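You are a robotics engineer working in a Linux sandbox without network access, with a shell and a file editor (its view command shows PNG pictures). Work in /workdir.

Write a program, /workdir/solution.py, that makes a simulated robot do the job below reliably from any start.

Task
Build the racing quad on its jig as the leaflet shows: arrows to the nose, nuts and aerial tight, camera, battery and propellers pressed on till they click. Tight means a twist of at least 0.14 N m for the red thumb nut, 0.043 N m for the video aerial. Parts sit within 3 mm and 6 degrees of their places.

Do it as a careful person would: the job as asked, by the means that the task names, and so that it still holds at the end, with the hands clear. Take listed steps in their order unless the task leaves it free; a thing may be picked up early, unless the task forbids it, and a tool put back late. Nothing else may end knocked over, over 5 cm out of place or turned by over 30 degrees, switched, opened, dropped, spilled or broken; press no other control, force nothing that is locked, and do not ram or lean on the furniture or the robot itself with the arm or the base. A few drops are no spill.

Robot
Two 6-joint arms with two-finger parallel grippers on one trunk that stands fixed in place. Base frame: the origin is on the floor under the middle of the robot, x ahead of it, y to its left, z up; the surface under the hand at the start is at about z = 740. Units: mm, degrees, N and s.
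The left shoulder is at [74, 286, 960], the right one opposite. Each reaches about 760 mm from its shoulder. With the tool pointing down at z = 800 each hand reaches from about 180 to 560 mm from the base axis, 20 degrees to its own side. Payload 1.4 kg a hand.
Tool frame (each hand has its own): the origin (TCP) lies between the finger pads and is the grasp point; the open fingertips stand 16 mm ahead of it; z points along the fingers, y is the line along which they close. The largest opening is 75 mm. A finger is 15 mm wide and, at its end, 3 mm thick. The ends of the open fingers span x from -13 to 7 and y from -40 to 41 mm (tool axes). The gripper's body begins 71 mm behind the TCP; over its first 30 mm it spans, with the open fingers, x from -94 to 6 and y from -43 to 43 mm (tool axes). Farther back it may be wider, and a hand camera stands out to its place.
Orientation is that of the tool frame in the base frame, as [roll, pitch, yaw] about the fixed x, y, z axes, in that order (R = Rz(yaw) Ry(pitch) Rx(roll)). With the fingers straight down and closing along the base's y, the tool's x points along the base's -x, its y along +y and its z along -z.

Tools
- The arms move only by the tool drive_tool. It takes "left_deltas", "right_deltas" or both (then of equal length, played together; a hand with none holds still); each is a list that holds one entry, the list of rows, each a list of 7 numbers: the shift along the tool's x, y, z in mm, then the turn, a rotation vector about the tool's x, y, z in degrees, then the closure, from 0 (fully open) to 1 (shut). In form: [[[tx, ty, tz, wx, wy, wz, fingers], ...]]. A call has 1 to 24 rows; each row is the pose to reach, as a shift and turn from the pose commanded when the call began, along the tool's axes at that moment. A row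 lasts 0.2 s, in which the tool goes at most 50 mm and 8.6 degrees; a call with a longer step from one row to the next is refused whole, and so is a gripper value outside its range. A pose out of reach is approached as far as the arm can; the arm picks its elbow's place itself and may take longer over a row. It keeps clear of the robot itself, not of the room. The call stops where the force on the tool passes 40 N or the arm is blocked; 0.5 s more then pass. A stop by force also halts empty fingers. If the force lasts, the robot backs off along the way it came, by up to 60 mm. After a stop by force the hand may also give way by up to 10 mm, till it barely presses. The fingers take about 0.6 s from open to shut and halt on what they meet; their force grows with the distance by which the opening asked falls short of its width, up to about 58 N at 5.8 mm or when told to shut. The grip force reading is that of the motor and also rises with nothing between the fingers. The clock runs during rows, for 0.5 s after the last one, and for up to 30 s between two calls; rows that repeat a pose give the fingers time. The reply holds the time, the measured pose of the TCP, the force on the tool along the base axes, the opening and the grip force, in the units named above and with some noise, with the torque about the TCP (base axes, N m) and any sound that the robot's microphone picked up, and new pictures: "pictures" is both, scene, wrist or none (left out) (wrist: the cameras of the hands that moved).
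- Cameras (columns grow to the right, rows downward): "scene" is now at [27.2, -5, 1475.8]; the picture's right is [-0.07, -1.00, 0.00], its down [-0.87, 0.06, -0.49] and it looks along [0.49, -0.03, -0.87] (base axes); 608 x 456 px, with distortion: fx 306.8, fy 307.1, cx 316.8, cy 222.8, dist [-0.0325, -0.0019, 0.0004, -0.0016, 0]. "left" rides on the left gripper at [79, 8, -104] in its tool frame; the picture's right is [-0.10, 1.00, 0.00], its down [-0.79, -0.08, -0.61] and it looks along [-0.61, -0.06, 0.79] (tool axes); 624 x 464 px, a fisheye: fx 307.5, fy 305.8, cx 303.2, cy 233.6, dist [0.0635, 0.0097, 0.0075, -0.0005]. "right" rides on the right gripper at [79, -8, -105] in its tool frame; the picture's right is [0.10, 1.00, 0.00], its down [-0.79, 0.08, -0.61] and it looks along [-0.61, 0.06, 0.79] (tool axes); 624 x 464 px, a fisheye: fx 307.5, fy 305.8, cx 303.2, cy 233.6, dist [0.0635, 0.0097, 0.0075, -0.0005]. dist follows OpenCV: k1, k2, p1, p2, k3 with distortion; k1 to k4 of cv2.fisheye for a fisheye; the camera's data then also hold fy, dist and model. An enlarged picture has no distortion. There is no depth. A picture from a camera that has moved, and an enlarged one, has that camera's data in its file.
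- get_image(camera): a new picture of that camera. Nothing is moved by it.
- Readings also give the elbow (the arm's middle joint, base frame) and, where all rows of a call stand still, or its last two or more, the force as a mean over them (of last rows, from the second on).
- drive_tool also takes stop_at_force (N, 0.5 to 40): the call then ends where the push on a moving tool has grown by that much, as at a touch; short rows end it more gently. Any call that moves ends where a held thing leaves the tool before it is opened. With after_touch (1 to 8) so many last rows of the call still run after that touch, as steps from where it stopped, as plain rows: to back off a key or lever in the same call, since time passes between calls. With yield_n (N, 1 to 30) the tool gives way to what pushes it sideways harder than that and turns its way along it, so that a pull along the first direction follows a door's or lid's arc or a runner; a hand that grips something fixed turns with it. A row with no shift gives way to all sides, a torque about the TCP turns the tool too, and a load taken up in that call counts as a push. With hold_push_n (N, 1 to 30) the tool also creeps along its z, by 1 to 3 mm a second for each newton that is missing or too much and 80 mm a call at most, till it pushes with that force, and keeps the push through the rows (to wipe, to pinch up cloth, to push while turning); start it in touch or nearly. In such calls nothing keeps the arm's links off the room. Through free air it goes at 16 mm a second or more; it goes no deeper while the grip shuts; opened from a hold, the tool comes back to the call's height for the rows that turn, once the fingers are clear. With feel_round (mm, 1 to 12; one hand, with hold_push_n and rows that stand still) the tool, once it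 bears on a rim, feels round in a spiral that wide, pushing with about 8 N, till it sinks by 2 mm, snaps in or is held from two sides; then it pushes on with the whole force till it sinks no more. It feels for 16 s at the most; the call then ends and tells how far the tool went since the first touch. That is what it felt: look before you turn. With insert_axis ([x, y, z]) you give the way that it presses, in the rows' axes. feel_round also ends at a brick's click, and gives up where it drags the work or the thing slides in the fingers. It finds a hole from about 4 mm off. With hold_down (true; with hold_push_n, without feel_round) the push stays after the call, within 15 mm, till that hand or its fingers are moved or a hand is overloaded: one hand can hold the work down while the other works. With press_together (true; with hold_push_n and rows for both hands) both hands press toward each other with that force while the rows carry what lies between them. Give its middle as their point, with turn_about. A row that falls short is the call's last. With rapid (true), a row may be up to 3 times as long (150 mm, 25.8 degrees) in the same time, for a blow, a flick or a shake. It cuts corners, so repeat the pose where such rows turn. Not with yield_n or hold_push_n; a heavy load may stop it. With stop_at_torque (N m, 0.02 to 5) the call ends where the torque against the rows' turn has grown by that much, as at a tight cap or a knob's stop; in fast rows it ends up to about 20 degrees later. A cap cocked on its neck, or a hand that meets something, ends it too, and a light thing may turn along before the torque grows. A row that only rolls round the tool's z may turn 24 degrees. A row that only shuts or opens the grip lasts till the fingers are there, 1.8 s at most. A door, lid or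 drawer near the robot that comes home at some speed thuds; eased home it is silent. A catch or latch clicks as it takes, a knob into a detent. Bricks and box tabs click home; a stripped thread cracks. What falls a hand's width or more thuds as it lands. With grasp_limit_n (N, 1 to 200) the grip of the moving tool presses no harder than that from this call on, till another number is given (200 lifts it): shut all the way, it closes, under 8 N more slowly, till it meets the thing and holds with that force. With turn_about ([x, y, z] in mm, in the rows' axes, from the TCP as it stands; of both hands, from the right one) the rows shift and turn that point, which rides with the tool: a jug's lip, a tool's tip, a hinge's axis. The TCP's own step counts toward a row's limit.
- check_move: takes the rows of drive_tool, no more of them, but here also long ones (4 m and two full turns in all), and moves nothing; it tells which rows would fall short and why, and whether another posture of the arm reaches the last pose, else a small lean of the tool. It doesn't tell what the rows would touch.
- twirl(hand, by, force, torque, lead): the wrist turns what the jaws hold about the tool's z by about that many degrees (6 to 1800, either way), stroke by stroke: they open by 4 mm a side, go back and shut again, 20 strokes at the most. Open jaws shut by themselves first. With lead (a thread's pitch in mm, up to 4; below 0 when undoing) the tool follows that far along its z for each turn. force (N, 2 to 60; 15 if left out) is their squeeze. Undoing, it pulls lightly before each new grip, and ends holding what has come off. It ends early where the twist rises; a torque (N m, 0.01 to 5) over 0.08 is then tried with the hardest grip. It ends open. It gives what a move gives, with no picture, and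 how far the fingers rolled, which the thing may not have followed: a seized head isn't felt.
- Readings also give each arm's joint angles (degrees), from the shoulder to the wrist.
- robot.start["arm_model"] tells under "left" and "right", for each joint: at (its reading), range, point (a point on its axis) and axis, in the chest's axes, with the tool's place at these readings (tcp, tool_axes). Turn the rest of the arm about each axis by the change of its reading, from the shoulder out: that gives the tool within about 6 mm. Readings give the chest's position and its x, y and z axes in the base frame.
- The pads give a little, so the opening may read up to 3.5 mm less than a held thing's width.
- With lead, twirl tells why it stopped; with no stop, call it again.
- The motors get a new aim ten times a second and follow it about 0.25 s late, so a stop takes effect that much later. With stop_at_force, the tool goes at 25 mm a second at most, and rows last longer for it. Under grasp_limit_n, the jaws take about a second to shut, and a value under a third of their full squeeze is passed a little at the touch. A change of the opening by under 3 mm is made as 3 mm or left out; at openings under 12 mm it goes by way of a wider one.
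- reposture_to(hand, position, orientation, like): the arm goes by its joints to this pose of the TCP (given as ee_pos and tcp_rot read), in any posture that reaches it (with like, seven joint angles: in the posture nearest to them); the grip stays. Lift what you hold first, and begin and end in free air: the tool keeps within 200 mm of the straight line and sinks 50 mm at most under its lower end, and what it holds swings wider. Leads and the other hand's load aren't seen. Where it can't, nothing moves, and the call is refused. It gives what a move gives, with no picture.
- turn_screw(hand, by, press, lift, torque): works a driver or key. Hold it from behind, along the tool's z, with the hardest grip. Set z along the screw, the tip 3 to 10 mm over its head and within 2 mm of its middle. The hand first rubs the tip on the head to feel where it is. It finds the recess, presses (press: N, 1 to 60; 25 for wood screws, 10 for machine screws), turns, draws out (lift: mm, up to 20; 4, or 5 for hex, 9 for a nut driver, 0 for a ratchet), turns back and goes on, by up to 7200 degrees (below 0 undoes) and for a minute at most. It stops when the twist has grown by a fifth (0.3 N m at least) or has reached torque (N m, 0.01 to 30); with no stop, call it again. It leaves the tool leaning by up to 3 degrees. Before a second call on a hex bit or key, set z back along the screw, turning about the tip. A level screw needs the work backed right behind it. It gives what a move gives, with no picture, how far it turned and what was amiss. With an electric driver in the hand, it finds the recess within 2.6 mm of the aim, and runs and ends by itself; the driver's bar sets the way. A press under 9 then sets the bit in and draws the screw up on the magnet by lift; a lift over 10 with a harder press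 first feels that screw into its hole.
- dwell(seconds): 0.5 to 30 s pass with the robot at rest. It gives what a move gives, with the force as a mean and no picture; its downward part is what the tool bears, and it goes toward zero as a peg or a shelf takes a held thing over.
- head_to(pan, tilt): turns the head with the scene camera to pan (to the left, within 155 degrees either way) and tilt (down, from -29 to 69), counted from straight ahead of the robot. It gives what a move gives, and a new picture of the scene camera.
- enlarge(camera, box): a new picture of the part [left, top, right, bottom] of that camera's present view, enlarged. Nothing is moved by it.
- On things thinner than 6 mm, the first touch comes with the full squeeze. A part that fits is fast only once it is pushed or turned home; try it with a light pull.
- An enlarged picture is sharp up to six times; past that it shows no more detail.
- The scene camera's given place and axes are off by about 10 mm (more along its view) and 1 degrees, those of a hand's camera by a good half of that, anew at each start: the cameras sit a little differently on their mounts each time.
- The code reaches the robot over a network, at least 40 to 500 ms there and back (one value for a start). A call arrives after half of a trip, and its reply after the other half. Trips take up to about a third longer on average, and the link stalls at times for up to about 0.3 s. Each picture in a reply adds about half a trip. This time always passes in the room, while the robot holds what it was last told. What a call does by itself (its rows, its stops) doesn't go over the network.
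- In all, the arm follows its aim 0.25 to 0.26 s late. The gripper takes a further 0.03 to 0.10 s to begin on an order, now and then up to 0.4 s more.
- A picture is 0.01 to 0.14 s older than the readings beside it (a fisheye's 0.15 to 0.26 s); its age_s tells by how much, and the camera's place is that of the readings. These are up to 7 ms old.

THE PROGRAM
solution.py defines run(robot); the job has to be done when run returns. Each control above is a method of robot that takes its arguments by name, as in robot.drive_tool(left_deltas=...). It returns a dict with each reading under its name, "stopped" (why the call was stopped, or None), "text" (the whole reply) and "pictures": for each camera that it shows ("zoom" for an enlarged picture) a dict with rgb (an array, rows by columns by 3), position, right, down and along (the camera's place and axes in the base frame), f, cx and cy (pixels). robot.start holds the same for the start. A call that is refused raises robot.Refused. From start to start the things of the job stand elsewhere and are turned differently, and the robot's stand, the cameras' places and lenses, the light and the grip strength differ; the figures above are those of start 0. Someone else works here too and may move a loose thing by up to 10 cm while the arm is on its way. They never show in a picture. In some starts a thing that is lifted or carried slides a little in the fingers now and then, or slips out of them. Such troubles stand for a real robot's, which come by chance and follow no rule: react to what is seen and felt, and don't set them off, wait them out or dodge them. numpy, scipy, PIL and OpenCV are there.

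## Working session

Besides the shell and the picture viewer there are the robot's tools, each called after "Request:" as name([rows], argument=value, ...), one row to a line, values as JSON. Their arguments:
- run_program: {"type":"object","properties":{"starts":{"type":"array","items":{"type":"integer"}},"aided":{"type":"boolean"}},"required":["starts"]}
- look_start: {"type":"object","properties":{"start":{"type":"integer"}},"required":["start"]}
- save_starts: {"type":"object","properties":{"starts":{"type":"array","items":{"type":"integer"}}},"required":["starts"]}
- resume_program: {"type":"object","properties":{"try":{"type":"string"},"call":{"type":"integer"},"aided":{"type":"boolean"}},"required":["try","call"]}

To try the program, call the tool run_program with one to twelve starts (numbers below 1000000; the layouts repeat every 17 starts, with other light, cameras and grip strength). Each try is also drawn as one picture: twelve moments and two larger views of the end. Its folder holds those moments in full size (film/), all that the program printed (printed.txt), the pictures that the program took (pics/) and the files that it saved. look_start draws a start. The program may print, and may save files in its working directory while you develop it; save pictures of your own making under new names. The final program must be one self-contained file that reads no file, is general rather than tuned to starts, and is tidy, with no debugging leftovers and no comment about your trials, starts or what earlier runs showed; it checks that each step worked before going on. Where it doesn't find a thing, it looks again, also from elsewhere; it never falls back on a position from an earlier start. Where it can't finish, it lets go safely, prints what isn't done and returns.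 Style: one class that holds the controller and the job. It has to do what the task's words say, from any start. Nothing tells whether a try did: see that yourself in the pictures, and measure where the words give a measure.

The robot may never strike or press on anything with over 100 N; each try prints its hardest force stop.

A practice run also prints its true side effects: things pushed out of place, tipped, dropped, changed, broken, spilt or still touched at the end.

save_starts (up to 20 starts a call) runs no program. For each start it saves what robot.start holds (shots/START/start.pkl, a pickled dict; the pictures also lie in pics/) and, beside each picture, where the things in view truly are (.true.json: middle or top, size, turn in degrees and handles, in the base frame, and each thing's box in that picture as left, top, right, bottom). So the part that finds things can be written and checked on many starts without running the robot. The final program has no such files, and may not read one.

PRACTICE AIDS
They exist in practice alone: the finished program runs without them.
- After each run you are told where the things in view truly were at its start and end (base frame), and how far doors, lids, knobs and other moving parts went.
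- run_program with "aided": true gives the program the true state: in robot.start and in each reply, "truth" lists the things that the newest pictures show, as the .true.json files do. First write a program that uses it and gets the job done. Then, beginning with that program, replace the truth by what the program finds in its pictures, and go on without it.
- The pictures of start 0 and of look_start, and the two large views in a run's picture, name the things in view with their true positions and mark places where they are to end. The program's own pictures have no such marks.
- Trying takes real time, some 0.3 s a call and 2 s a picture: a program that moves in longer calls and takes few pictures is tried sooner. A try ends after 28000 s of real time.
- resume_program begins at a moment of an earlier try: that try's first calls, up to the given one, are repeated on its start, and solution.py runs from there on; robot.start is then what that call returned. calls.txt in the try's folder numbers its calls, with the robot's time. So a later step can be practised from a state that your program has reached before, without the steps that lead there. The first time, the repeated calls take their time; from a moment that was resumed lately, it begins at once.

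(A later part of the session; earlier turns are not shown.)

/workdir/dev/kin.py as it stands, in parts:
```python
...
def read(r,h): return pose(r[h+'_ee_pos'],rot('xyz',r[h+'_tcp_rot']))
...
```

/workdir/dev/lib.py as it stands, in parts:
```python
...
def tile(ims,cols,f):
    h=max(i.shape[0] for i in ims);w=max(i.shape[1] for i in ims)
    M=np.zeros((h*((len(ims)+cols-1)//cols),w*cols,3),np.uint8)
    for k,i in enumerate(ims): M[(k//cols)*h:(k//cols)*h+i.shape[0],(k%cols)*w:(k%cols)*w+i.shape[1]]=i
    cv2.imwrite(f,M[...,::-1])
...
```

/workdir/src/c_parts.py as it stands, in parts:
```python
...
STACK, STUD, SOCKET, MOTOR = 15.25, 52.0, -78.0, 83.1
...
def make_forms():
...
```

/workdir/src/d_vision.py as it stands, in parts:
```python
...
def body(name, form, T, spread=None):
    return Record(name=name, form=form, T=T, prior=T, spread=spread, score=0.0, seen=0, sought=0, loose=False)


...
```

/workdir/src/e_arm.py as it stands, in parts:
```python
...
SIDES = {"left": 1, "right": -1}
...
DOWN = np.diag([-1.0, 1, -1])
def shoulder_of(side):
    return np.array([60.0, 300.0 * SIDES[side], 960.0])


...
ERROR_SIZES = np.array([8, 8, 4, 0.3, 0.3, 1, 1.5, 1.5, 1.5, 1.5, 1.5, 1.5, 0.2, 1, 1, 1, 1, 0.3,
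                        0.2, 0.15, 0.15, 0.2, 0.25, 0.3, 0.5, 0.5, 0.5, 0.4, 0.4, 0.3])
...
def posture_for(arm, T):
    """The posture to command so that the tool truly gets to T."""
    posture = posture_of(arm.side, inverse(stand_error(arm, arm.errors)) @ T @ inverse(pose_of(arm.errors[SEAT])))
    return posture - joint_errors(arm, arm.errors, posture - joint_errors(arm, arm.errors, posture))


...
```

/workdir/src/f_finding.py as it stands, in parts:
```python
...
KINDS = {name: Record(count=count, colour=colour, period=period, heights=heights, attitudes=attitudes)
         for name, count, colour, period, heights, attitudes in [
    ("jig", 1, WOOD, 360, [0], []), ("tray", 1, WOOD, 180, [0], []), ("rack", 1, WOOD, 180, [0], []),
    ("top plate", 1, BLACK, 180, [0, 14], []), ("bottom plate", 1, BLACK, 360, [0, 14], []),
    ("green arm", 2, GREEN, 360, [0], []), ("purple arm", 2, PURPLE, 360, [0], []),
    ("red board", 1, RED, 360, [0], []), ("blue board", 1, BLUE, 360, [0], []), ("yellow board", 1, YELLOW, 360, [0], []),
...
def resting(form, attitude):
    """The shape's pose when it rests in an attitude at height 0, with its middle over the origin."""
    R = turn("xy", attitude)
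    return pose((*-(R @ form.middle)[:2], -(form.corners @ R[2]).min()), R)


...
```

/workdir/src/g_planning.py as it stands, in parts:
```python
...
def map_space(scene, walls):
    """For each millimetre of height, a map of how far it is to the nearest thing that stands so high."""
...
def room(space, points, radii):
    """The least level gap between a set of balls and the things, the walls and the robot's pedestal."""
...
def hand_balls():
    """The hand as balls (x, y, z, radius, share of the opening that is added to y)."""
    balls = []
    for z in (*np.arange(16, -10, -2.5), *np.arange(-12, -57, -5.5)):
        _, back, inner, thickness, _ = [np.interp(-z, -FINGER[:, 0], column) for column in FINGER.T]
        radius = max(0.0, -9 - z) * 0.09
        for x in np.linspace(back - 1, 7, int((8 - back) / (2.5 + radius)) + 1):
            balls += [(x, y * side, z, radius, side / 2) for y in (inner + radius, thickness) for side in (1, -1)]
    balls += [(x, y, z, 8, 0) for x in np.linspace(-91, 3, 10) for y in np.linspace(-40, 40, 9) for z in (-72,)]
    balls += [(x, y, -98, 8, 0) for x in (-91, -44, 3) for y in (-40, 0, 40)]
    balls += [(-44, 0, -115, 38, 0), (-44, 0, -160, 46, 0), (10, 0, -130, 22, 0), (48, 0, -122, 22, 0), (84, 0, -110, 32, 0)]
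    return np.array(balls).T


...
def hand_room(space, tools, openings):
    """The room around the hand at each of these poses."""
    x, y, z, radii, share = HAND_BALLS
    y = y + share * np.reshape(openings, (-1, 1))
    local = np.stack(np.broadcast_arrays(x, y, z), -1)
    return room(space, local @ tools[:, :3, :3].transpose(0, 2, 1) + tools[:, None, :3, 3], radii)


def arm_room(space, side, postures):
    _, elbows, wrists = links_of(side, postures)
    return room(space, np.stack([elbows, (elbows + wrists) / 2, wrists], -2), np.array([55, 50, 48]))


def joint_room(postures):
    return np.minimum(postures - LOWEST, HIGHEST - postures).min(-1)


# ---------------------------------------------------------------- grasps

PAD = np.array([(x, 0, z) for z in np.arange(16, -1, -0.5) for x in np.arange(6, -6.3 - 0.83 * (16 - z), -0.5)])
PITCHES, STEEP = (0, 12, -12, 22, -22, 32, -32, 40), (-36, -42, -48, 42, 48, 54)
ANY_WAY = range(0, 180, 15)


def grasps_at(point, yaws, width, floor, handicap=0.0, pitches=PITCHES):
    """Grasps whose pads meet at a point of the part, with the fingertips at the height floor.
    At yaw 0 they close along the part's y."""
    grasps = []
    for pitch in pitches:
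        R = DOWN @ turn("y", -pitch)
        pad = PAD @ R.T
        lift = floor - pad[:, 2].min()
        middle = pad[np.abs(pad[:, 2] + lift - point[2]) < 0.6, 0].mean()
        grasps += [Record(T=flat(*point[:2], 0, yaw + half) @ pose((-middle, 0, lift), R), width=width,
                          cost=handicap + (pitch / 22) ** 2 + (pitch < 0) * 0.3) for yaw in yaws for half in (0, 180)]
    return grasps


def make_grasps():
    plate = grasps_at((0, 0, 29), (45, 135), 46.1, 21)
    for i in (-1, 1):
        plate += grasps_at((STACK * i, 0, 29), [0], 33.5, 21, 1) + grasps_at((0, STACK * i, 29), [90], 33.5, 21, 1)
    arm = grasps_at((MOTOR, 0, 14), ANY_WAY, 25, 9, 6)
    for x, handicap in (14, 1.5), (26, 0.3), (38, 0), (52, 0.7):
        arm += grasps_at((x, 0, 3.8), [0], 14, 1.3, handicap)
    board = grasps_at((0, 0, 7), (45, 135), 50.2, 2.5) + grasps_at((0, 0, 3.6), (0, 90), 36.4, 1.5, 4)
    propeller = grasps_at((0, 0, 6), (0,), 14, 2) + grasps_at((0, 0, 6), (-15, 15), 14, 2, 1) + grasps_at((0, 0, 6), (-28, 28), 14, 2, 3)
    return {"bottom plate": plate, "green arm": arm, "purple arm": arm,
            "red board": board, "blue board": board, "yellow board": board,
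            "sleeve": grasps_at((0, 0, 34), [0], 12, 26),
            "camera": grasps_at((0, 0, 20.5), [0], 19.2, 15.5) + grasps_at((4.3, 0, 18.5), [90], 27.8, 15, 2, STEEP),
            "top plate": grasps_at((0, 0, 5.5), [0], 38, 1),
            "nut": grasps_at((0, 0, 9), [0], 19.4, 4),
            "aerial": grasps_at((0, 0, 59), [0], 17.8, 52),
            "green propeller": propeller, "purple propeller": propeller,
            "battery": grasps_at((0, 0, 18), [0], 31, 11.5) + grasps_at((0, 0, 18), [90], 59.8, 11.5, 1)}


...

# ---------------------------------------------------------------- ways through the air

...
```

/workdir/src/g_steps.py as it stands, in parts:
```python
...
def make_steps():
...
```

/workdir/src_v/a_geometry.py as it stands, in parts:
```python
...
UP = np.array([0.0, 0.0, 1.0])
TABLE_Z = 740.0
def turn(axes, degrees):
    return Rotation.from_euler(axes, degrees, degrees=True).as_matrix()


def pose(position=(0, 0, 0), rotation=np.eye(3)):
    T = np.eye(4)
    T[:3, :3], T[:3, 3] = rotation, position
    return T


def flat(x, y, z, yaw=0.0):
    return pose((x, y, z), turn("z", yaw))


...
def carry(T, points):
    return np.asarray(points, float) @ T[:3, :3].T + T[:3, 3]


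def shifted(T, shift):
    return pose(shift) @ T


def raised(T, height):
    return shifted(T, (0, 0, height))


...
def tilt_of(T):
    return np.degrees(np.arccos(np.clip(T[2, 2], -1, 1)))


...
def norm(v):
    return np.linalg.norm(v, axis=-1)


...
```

View /workdir/v/a.png

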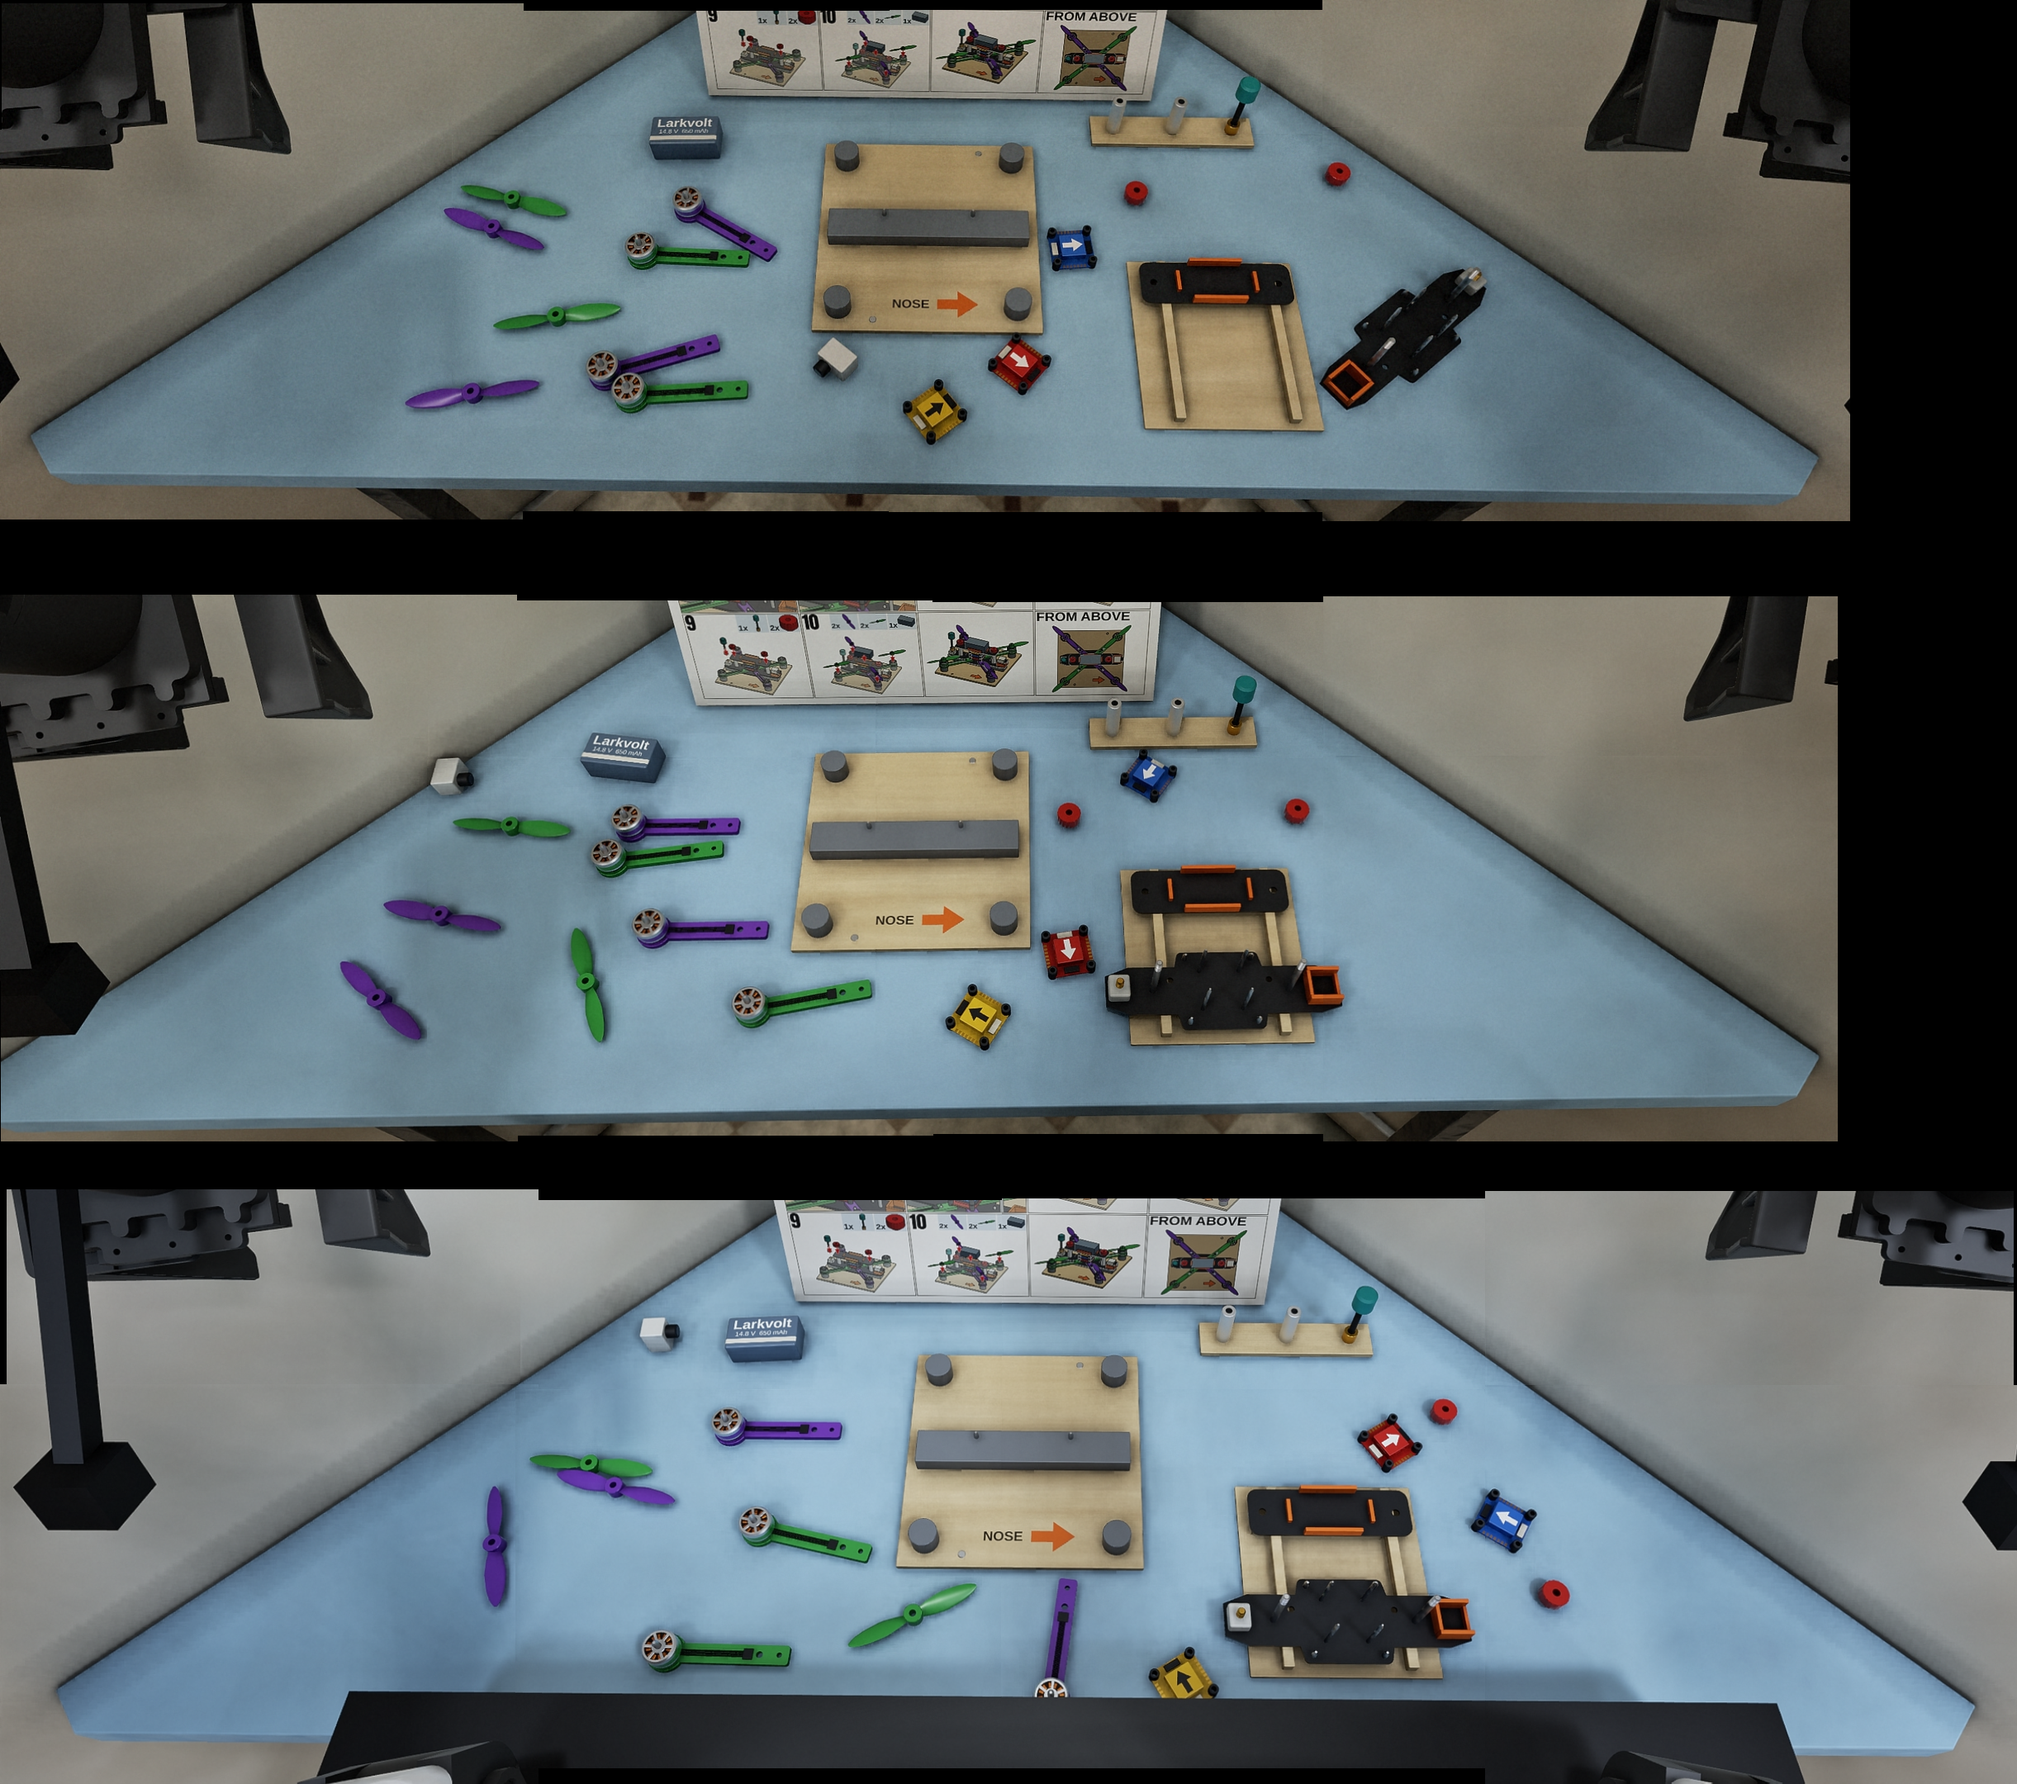

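```bash
cd /workdir; echo "" > dev/extra.py; mkdir -p old/v1; cp src/*.py old/v1/; cp dev/hook.py old/v1/hook.txt
python - <<'E'
import re
p='/workdir/src/g_planning.py';s=open(p).read()
s=s.replace("(84, 0, -110, 32, 0)]","(83, 0, -109, 23, 0)]")
a=s.index("# ---------------------------------------------------------------- grasps");b=s.index("# ---------------------------------------------------------------- ways through the air")
new='''# ---------------------------------------------------------------- grasps
# A grasp is a pose of the tool in the part's frame.  Only the firm ones are used to seat a part.

PAD = np.array([(x, 0, z) for z in np.arange(16, -1, -0.5) for x in np.arange(6, -6.3 - 0.83 * (16 - z), -0.5)])
PITCHES = (0, 12, -12, 22, -22, 32, -32, 40, -40, 47)
REGRASP_COST = 14.0


def grasps_at(point, yaws, width, floor, handicap=0.0):
    """Grasps from above whose pads meet at a point of the part, with the fingertips at the height floor.
    At yaw 0 they close along the part's y."""
    grasps = []
    for pitch in PITCHES:
        R = DOWN @ turn("y", -pitch)
        pad = PAD @ R.T
        lift = floor - pad[:, 2].min()
        middle = pad[np.abs(pad[:, 2] + lift - point[2]) < 0.6, 0].mean()
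        grasps += [Record(T=flat(*point[:2], 0, yaw + half) @ pose((-middle, 0, lift), R), width=width, cost=handicap, firm=True)
                   for yaw in yaws for half in (0, 180)]
    return grasps


def grasps_round(point, axis, width, depth):
    """Grasps from all sides that close along one of the part's axes, with the point that deep between the pads."""
    onto = {"x": turn("z", 90), "y": np.eye(3), "z": turn("x", 90)}[axis]
    return [Record(T=pose(point, onto @ turn("yz", (angle, 0)) @ turn("z", half)) @ pose((0, 0, depth - 16)), width=width, cost=1.0, firm=False)
            for angle in np.arange(0, 360, 11.25) for half in (0, 180)]


def make_grasps():
    plate = grasps_at((0, 0, 29), (45, 135), 46.1, 21)
    for i in (-1, 1):
        plate += grasps_at((STACK * i, 0, 29), [0], 33.5, 21, 1) + grasps_at((0, STACK * i, 29), [90], 33.5, 21, 1)
    arm = grasps_at((MOTOR, 0, 14), range(0, 180, 15), 25, 9, 16)
    for x, handicap in (14, 1.5), (26, 0.3), (38, 0), (52, 1.5):
        arm += grasps_at((x, 0, 3.8), [0], 14, 1.3, handicap)
    board = grasps_at((0, 0, 7), (45, 135), 50.2, 2.5) + grasps_at((0, 0, 3.6), (0, 90), 36.4, 1.5, 5)
    propeller = grasps_at((0, 0, 6), (0,), 14, 2) + grasps_at((0, 0, 6), (-15, 15), 14, 2, 1) + grasps_at((0, 0, 6), (-28, 28), 14, 2, 3)
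    camera = grasps_at((0, 0, 20.5), [0], 19.2, 15.5) + grasps_round((4.3, 0, 17.5), "x", 27.8, 3.5)
    camera += grasps_round((0, 0, 13), "y", 19.2, 3.5) + grasps_round((0, 0, 13.15), "z", 26.3, 3.5)
    return {"bottom plate": plate, "green arm": arm, "purple arm": arm,
            "red board": board, "blue board": board, "yellow board": board, "camera": camera,
            "sleeve": grasps_at((0, 0, 34), [0], 12, 26),
            "top plate": grasps_at((0, 0, 5.5), [0], 38, 1),
            "nut": grasps_at((0, 0, 10), [0], 19.4, 5.5),
            "aerial": grasps_at((0, 0, 59), [0], 17.8, 52),
            "green propeller": propeller, "purple propeller": propeller,
            "battery": grasps_at((0, 0, 18), [0], 31, 11.5) + grasps_at((0, 0, 18), [90], 59.8, 11.5, 1)}


def alike_poses(name, T):
    """The poses in which a part is the same as in T."""
    return np.array([T @ flat(0, 0, 0, yaw) for yaw in range(0, 360, KINDS[name].period or 15)])


def rate_grasps(space, arm, tools, widths):
    """The cost of having the hand at each pose, and how wide it had best open there."""
    costs, openings = np.full(len(tools), np.inf), widths + 0.0
    postures = posture_for(arm, np.array([tools, raised(tools, 55)]))
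    spare = joint_room(postures).min(0)
    able = np.nonzero((spare > 3) & (arm_room(space, arm.side, postures).min(0) > 0) & (tools[:, 2, 2] < -0.5)
                      & (np.abs(tools[:, 2, 1]) < 0.35))[0]
    able = able[hand_room(space, tools[able], widths[able] + 3) > 0]
    if len(able):
        tried = np.minimum(widths[able] + np.array([[16], [12], [9], [6.5]]), 75)
        gaps = np.array([hand_room(space, tools[able], opening) for opening in tried])
        openings[able] = tried[gaps.argmax(0), np.arange(len(able))]
        gap, reach = gaps.max(0), norm((tools[able, :3, 3] - shoulder_of(arm.side))[:, :2])
        costs[able] = np.where(gap > 0.9, 0.8 * np.maximum(5 - gap, 0) ** 2, np.inf) + 7 * (1 + tools[able, 2, 2])
        costs[able] += np.maximum(14 - spare[able], 0) ** 2 / 30 + np.maximum(reach - 480, 0) ** 2 / 2000
    return costs, openings


def rate_site(space, arms, grasps, poses):
    """For each arm and grasp, the best of the alike poses of a part, its cost and the opening there."""
    tools = (poses[:, None] @ np.array([grasp.T for grasp in grasps])).reshape(-1, 4, 4)
    widths = np.tile([grasp.width for grasp in grasps], len(poses))
    rated = np.array([rate_grasps(space, arm, tools, widths) for arm in arms])
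    costs, openings = rated.reshape(len(arms), 2, len(poses), -1).transpose(1, 2, 0, 3)
    best = costs.argmin(0)
    return Record(costs=costs.min(0), poses=poses[best], openings=np.take_along_axis(openings, best[None], 0)[0])


def free_places(space, table, name, form, attitudes, spots=2):
    """Poses in which a part can be laid down on the bare table, at a few spots that both hands reach."""
    grid = np.mgrid[table[:, 0].min():table[:, 0].max():15, table[:, 1].min():table[:, 1].max():15].reshape(2, -1).T
    grid = np.array([(*p, TABLE_Z) for p in grid if cv2.pointPolygonTest(table[:, :2].astype(np.float32), p, True) > 25 + form.radius / 2])
    rests = np.array([flat(0, 0, 0, yaw) @ resting(form, attitude) for attitude in attitudes
                      for yaw in np.arange(0, 360 if any(attitude) else KINDS[name].period or 1, 22.5)])
    feet = np.array([carry(T, form.edges[::len(form.edges) // 50, :3]) * (1, 1, 0) + UP for T in rests])
    gaps = np.array([room(space, grid[:, None] + foot, 0) for foot in feet])
    reach = np.max([norm((grid - shoulder_of(side))[:, :2]) for side in SIDES], 0)
    merit = gaps.clip(0, 50).mean(0) - 0.2 * np.maximum(reach - 480, 0) - 0.4 * np.maximum(290 - grid[:, 0], 0)
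    places = []
    for _ in range(spots):
        k = merit.argmax()
        places += [shifted(T, grid[k]) for T in rests[gaps[:, k] > 9]]
        merit = merit - 100 * (norm(grid - grid[k]) < 110)
    return places


def first_move(arms, grasps, start, goal, stops=()):
    """The first of the cheapest moves that take a part from one rated site to another, by way of stops."""
    handicaps = np.array([grasp.cost for grasp in grasps])
    finish = goal.costs + [0 if grasp.firm else np.inf for grasp in grasps]
    onward = finish[None]
    for _ in range(4 if stops else 0):
        holding = onward.min(0) + handicaps
        onward = np.array([finish] + [stop.costs + REGRASP_COST + (stop.costs + holding).min() for stop in stops])
    costs = start.costs + handicaps + onward
    site, *choice = np.unravel_index(costs.argmin(), costs.shape)
    end, choice = [goal, *stops][site], tuple(choice)
    return Record(cost=costs.min(), final=end is goal, arm=arms[choice[0]], grasp=grasps[choice[1]], start=start.poses[choice],
                  goal=end.poses[choice], opening=start.openings[choice], release=end.openings[choice])


'''
s=s[:a]+new+s[b:]
open(p,'w').write(s)
E
cat > dev/t15.py <<'E'
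exec(open('/workdir/dev/lib.py').read())
F=make_forms();G=make_grasps();S=pickle.load(open('/workdir/dev/scenes.pkl','rb'))
def load(s):
    scene=[body(n,F[n],T) for n,T in S[s][0]];lf=[b for b in scene if b.name=='leaflet'][0]
    return [b for b in scene if b is not lf],S[s][1]+[(lf.T[:3,3],lf.T[:3,:3]@turn('y',20)[:,0])]
arms=[Record(side=h,errors=0*ERROR_SIZES,last_look=np.zeros(6)) for h in SIDES]
def pitch(T): return np.degrees(np.arctan2(-T[2,0],-T[2,2]))
def table_of(scene):
    x,y=scene[0].T[:2,3];return np.array([(x-235,y-700),(x+150,y-330),(x+150,y+330),(x-235,y+700)])
def plan(scene,walls,b,seat):
    name=b.name;sp=map_space(scene+[body(name,F[name],seat)],walls)
    goal=rate_site(sp,arms,G[name],alike_poses(name,seat));start=rate_site(sp,arms,G[name],alike_poses(name,b.T))
    m=first_move(arms,G[name],start,goal)
    if m.cost>REGRASP_COST+6 and np.isfinite(start.costs).any():
        sp=map_space([t for t in scene if t is not b],walls)
        att=[(0,0)]+(KINDS[name].attitudes if tilt_of(b.T)>40 else [])
        stops=[rate_site(sp,arms,G[name],alike_poses(name,T)) for T in free_places(sp,table_of(scene),name,F[name],att)]
        m=first_move(arms,G[name],start,goal,stops)
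    m.b=b;m.n=[int(np.isfinite(c).sum()) for x in (start,goal) for c in x.costs];return m
if __name__=='__main__':
  for s in map(int,sys.argv[1:]):
    scene,walls=load(s);base=scene[0].T;placed=[];out=[];t0=time.time()
    for st in make_steps():
        seat=base@st.seat;nm=''.join(w[:2] for w in st.name.split());txt=''
        c=[b for b in scene if b.name==st.name and not any(b is p for p in placed)]
        if not c: out.append(st.name+' none');continue
        for _ in range(5):
            m=min([plan(scene,walls,b,seat) for b in c],key=lambda m:m.cost)
            if not np.isfinite(m.cost): txt+=f'**{m.n}';break
            txt+=f"{m.arm.side[0]}{pitch(m.start@m.grasp.T):.0f}/{m.cost:.0f}"
            if m.final: break
            m.b.T=m.goal;txt+='>'
        if '*' in txt or m.cost>10 or '>' in txt: out.append(nm+':'+txt)
        m.b.T=seat;placed.append(m.b)
        if st.name=='bottom plate': base=seat
    print(s,'%.0fs'%(time.time()-t0),' '.join(out),flush=True)
E
cat dev/lib.py | head -8; (python dev/t15.py 0 1 2 3 4 5 6 7 > /tmp/a.txt 2>&1 &) ; python dev/t15.py 9 10 11 12 13 14 15 2>&1 | tail -20; sleep 20; cat /tmp/a.txt
```

```text
import sys,os,pickle,json,time,glob
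os.environ['OMP_NUM_THREADS']='1';os.environ['OPENBLAS_NUM_THREADS']='1'
PAR=json.load(open('/workdir/dev/par.json')) if os.path.exists('/workdir/dev/par.json') else {}
DEF={}
def v(n,d):
    DEF[n]=d
    return PAR.get(n,d)
for _f in sorted(glob.glob('/workdir/src/*.py')): exec(compile(open(_f).read(),_f,'exec'))
9 9s puar:**[0, 0, 124, 26] yebo:**[0, 0, 31, 28] grpr:**[0, 0, 22, 42]
10 30s grar:l0/21>l22/7 puar:l22/20 rebo:r32/12 blbo:r0/16>l22/2 yebo:r40/20>l22/2 ca:**[8, 0, 1, 7] sl:r40/16 sl:r32/12 nu:r40/10 ae:r40/18 grpr:l47/15
11 11s ca:**[8, 0, 7, 3] nu:l40/13 ae:l40/15
12 11s ca:l-22/15>l12/0
13 13s bopl:**[0, 32, 23, 20] puar:r32/18 rebo:**[0, 0, 10, 9] ca:**[13, 0, 1, 8] nut none grpr:**[0, 0, 8, 12] grpr:**[0, 0, 44, 32]
14 23s puar:l-0/15>r12/1 ca:**[2, 0, 0, 12] nu:**[0, 0, 4, 20] grpr:l-12/15>r12/0 pupr:l0/14>r-0/0
15 14s rebo:l32/13 blbo:r0/14>l12/0 ca:**[10, 0, 5, 3] sl:l40/14 nu:r47/16 ae:r32/18>l-0/0 grpr:**[0, 0, 54, 0]
0 11s puar:l32/11 ca:**[12, 12, 1, 10] grpr:l47/15
1 23s puar:l22/20 rebo:**[0, 0, 13, 5] blbo:r12/16>l22/2 ca:**[9, 0, 1, 7] sl:r32/14 ae:r40/16 grpr:l40/15
2 9s blbo:r32/11 ca:**[0, 0, 4, 5] sl:r40/12 ae:r40/14
3 15s yebo:r-0/14>l-0/0 ca:**[9, 0, 2, 8] ba:l0/14>l12/0
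4 10s blbo:r32/18 ca:l-22/18>l22/2 sl:r40/14 ae:r47/17
5 13s bopl:r1/15>l12/0 ca:**[5, 0, 4, 6] grpr:l47/19
6 9s rebo:r40/13 ae:l47/16
7 12s ca:**[8, 1, 2, 11] grpr:**[0, 0, 44, 52]
```

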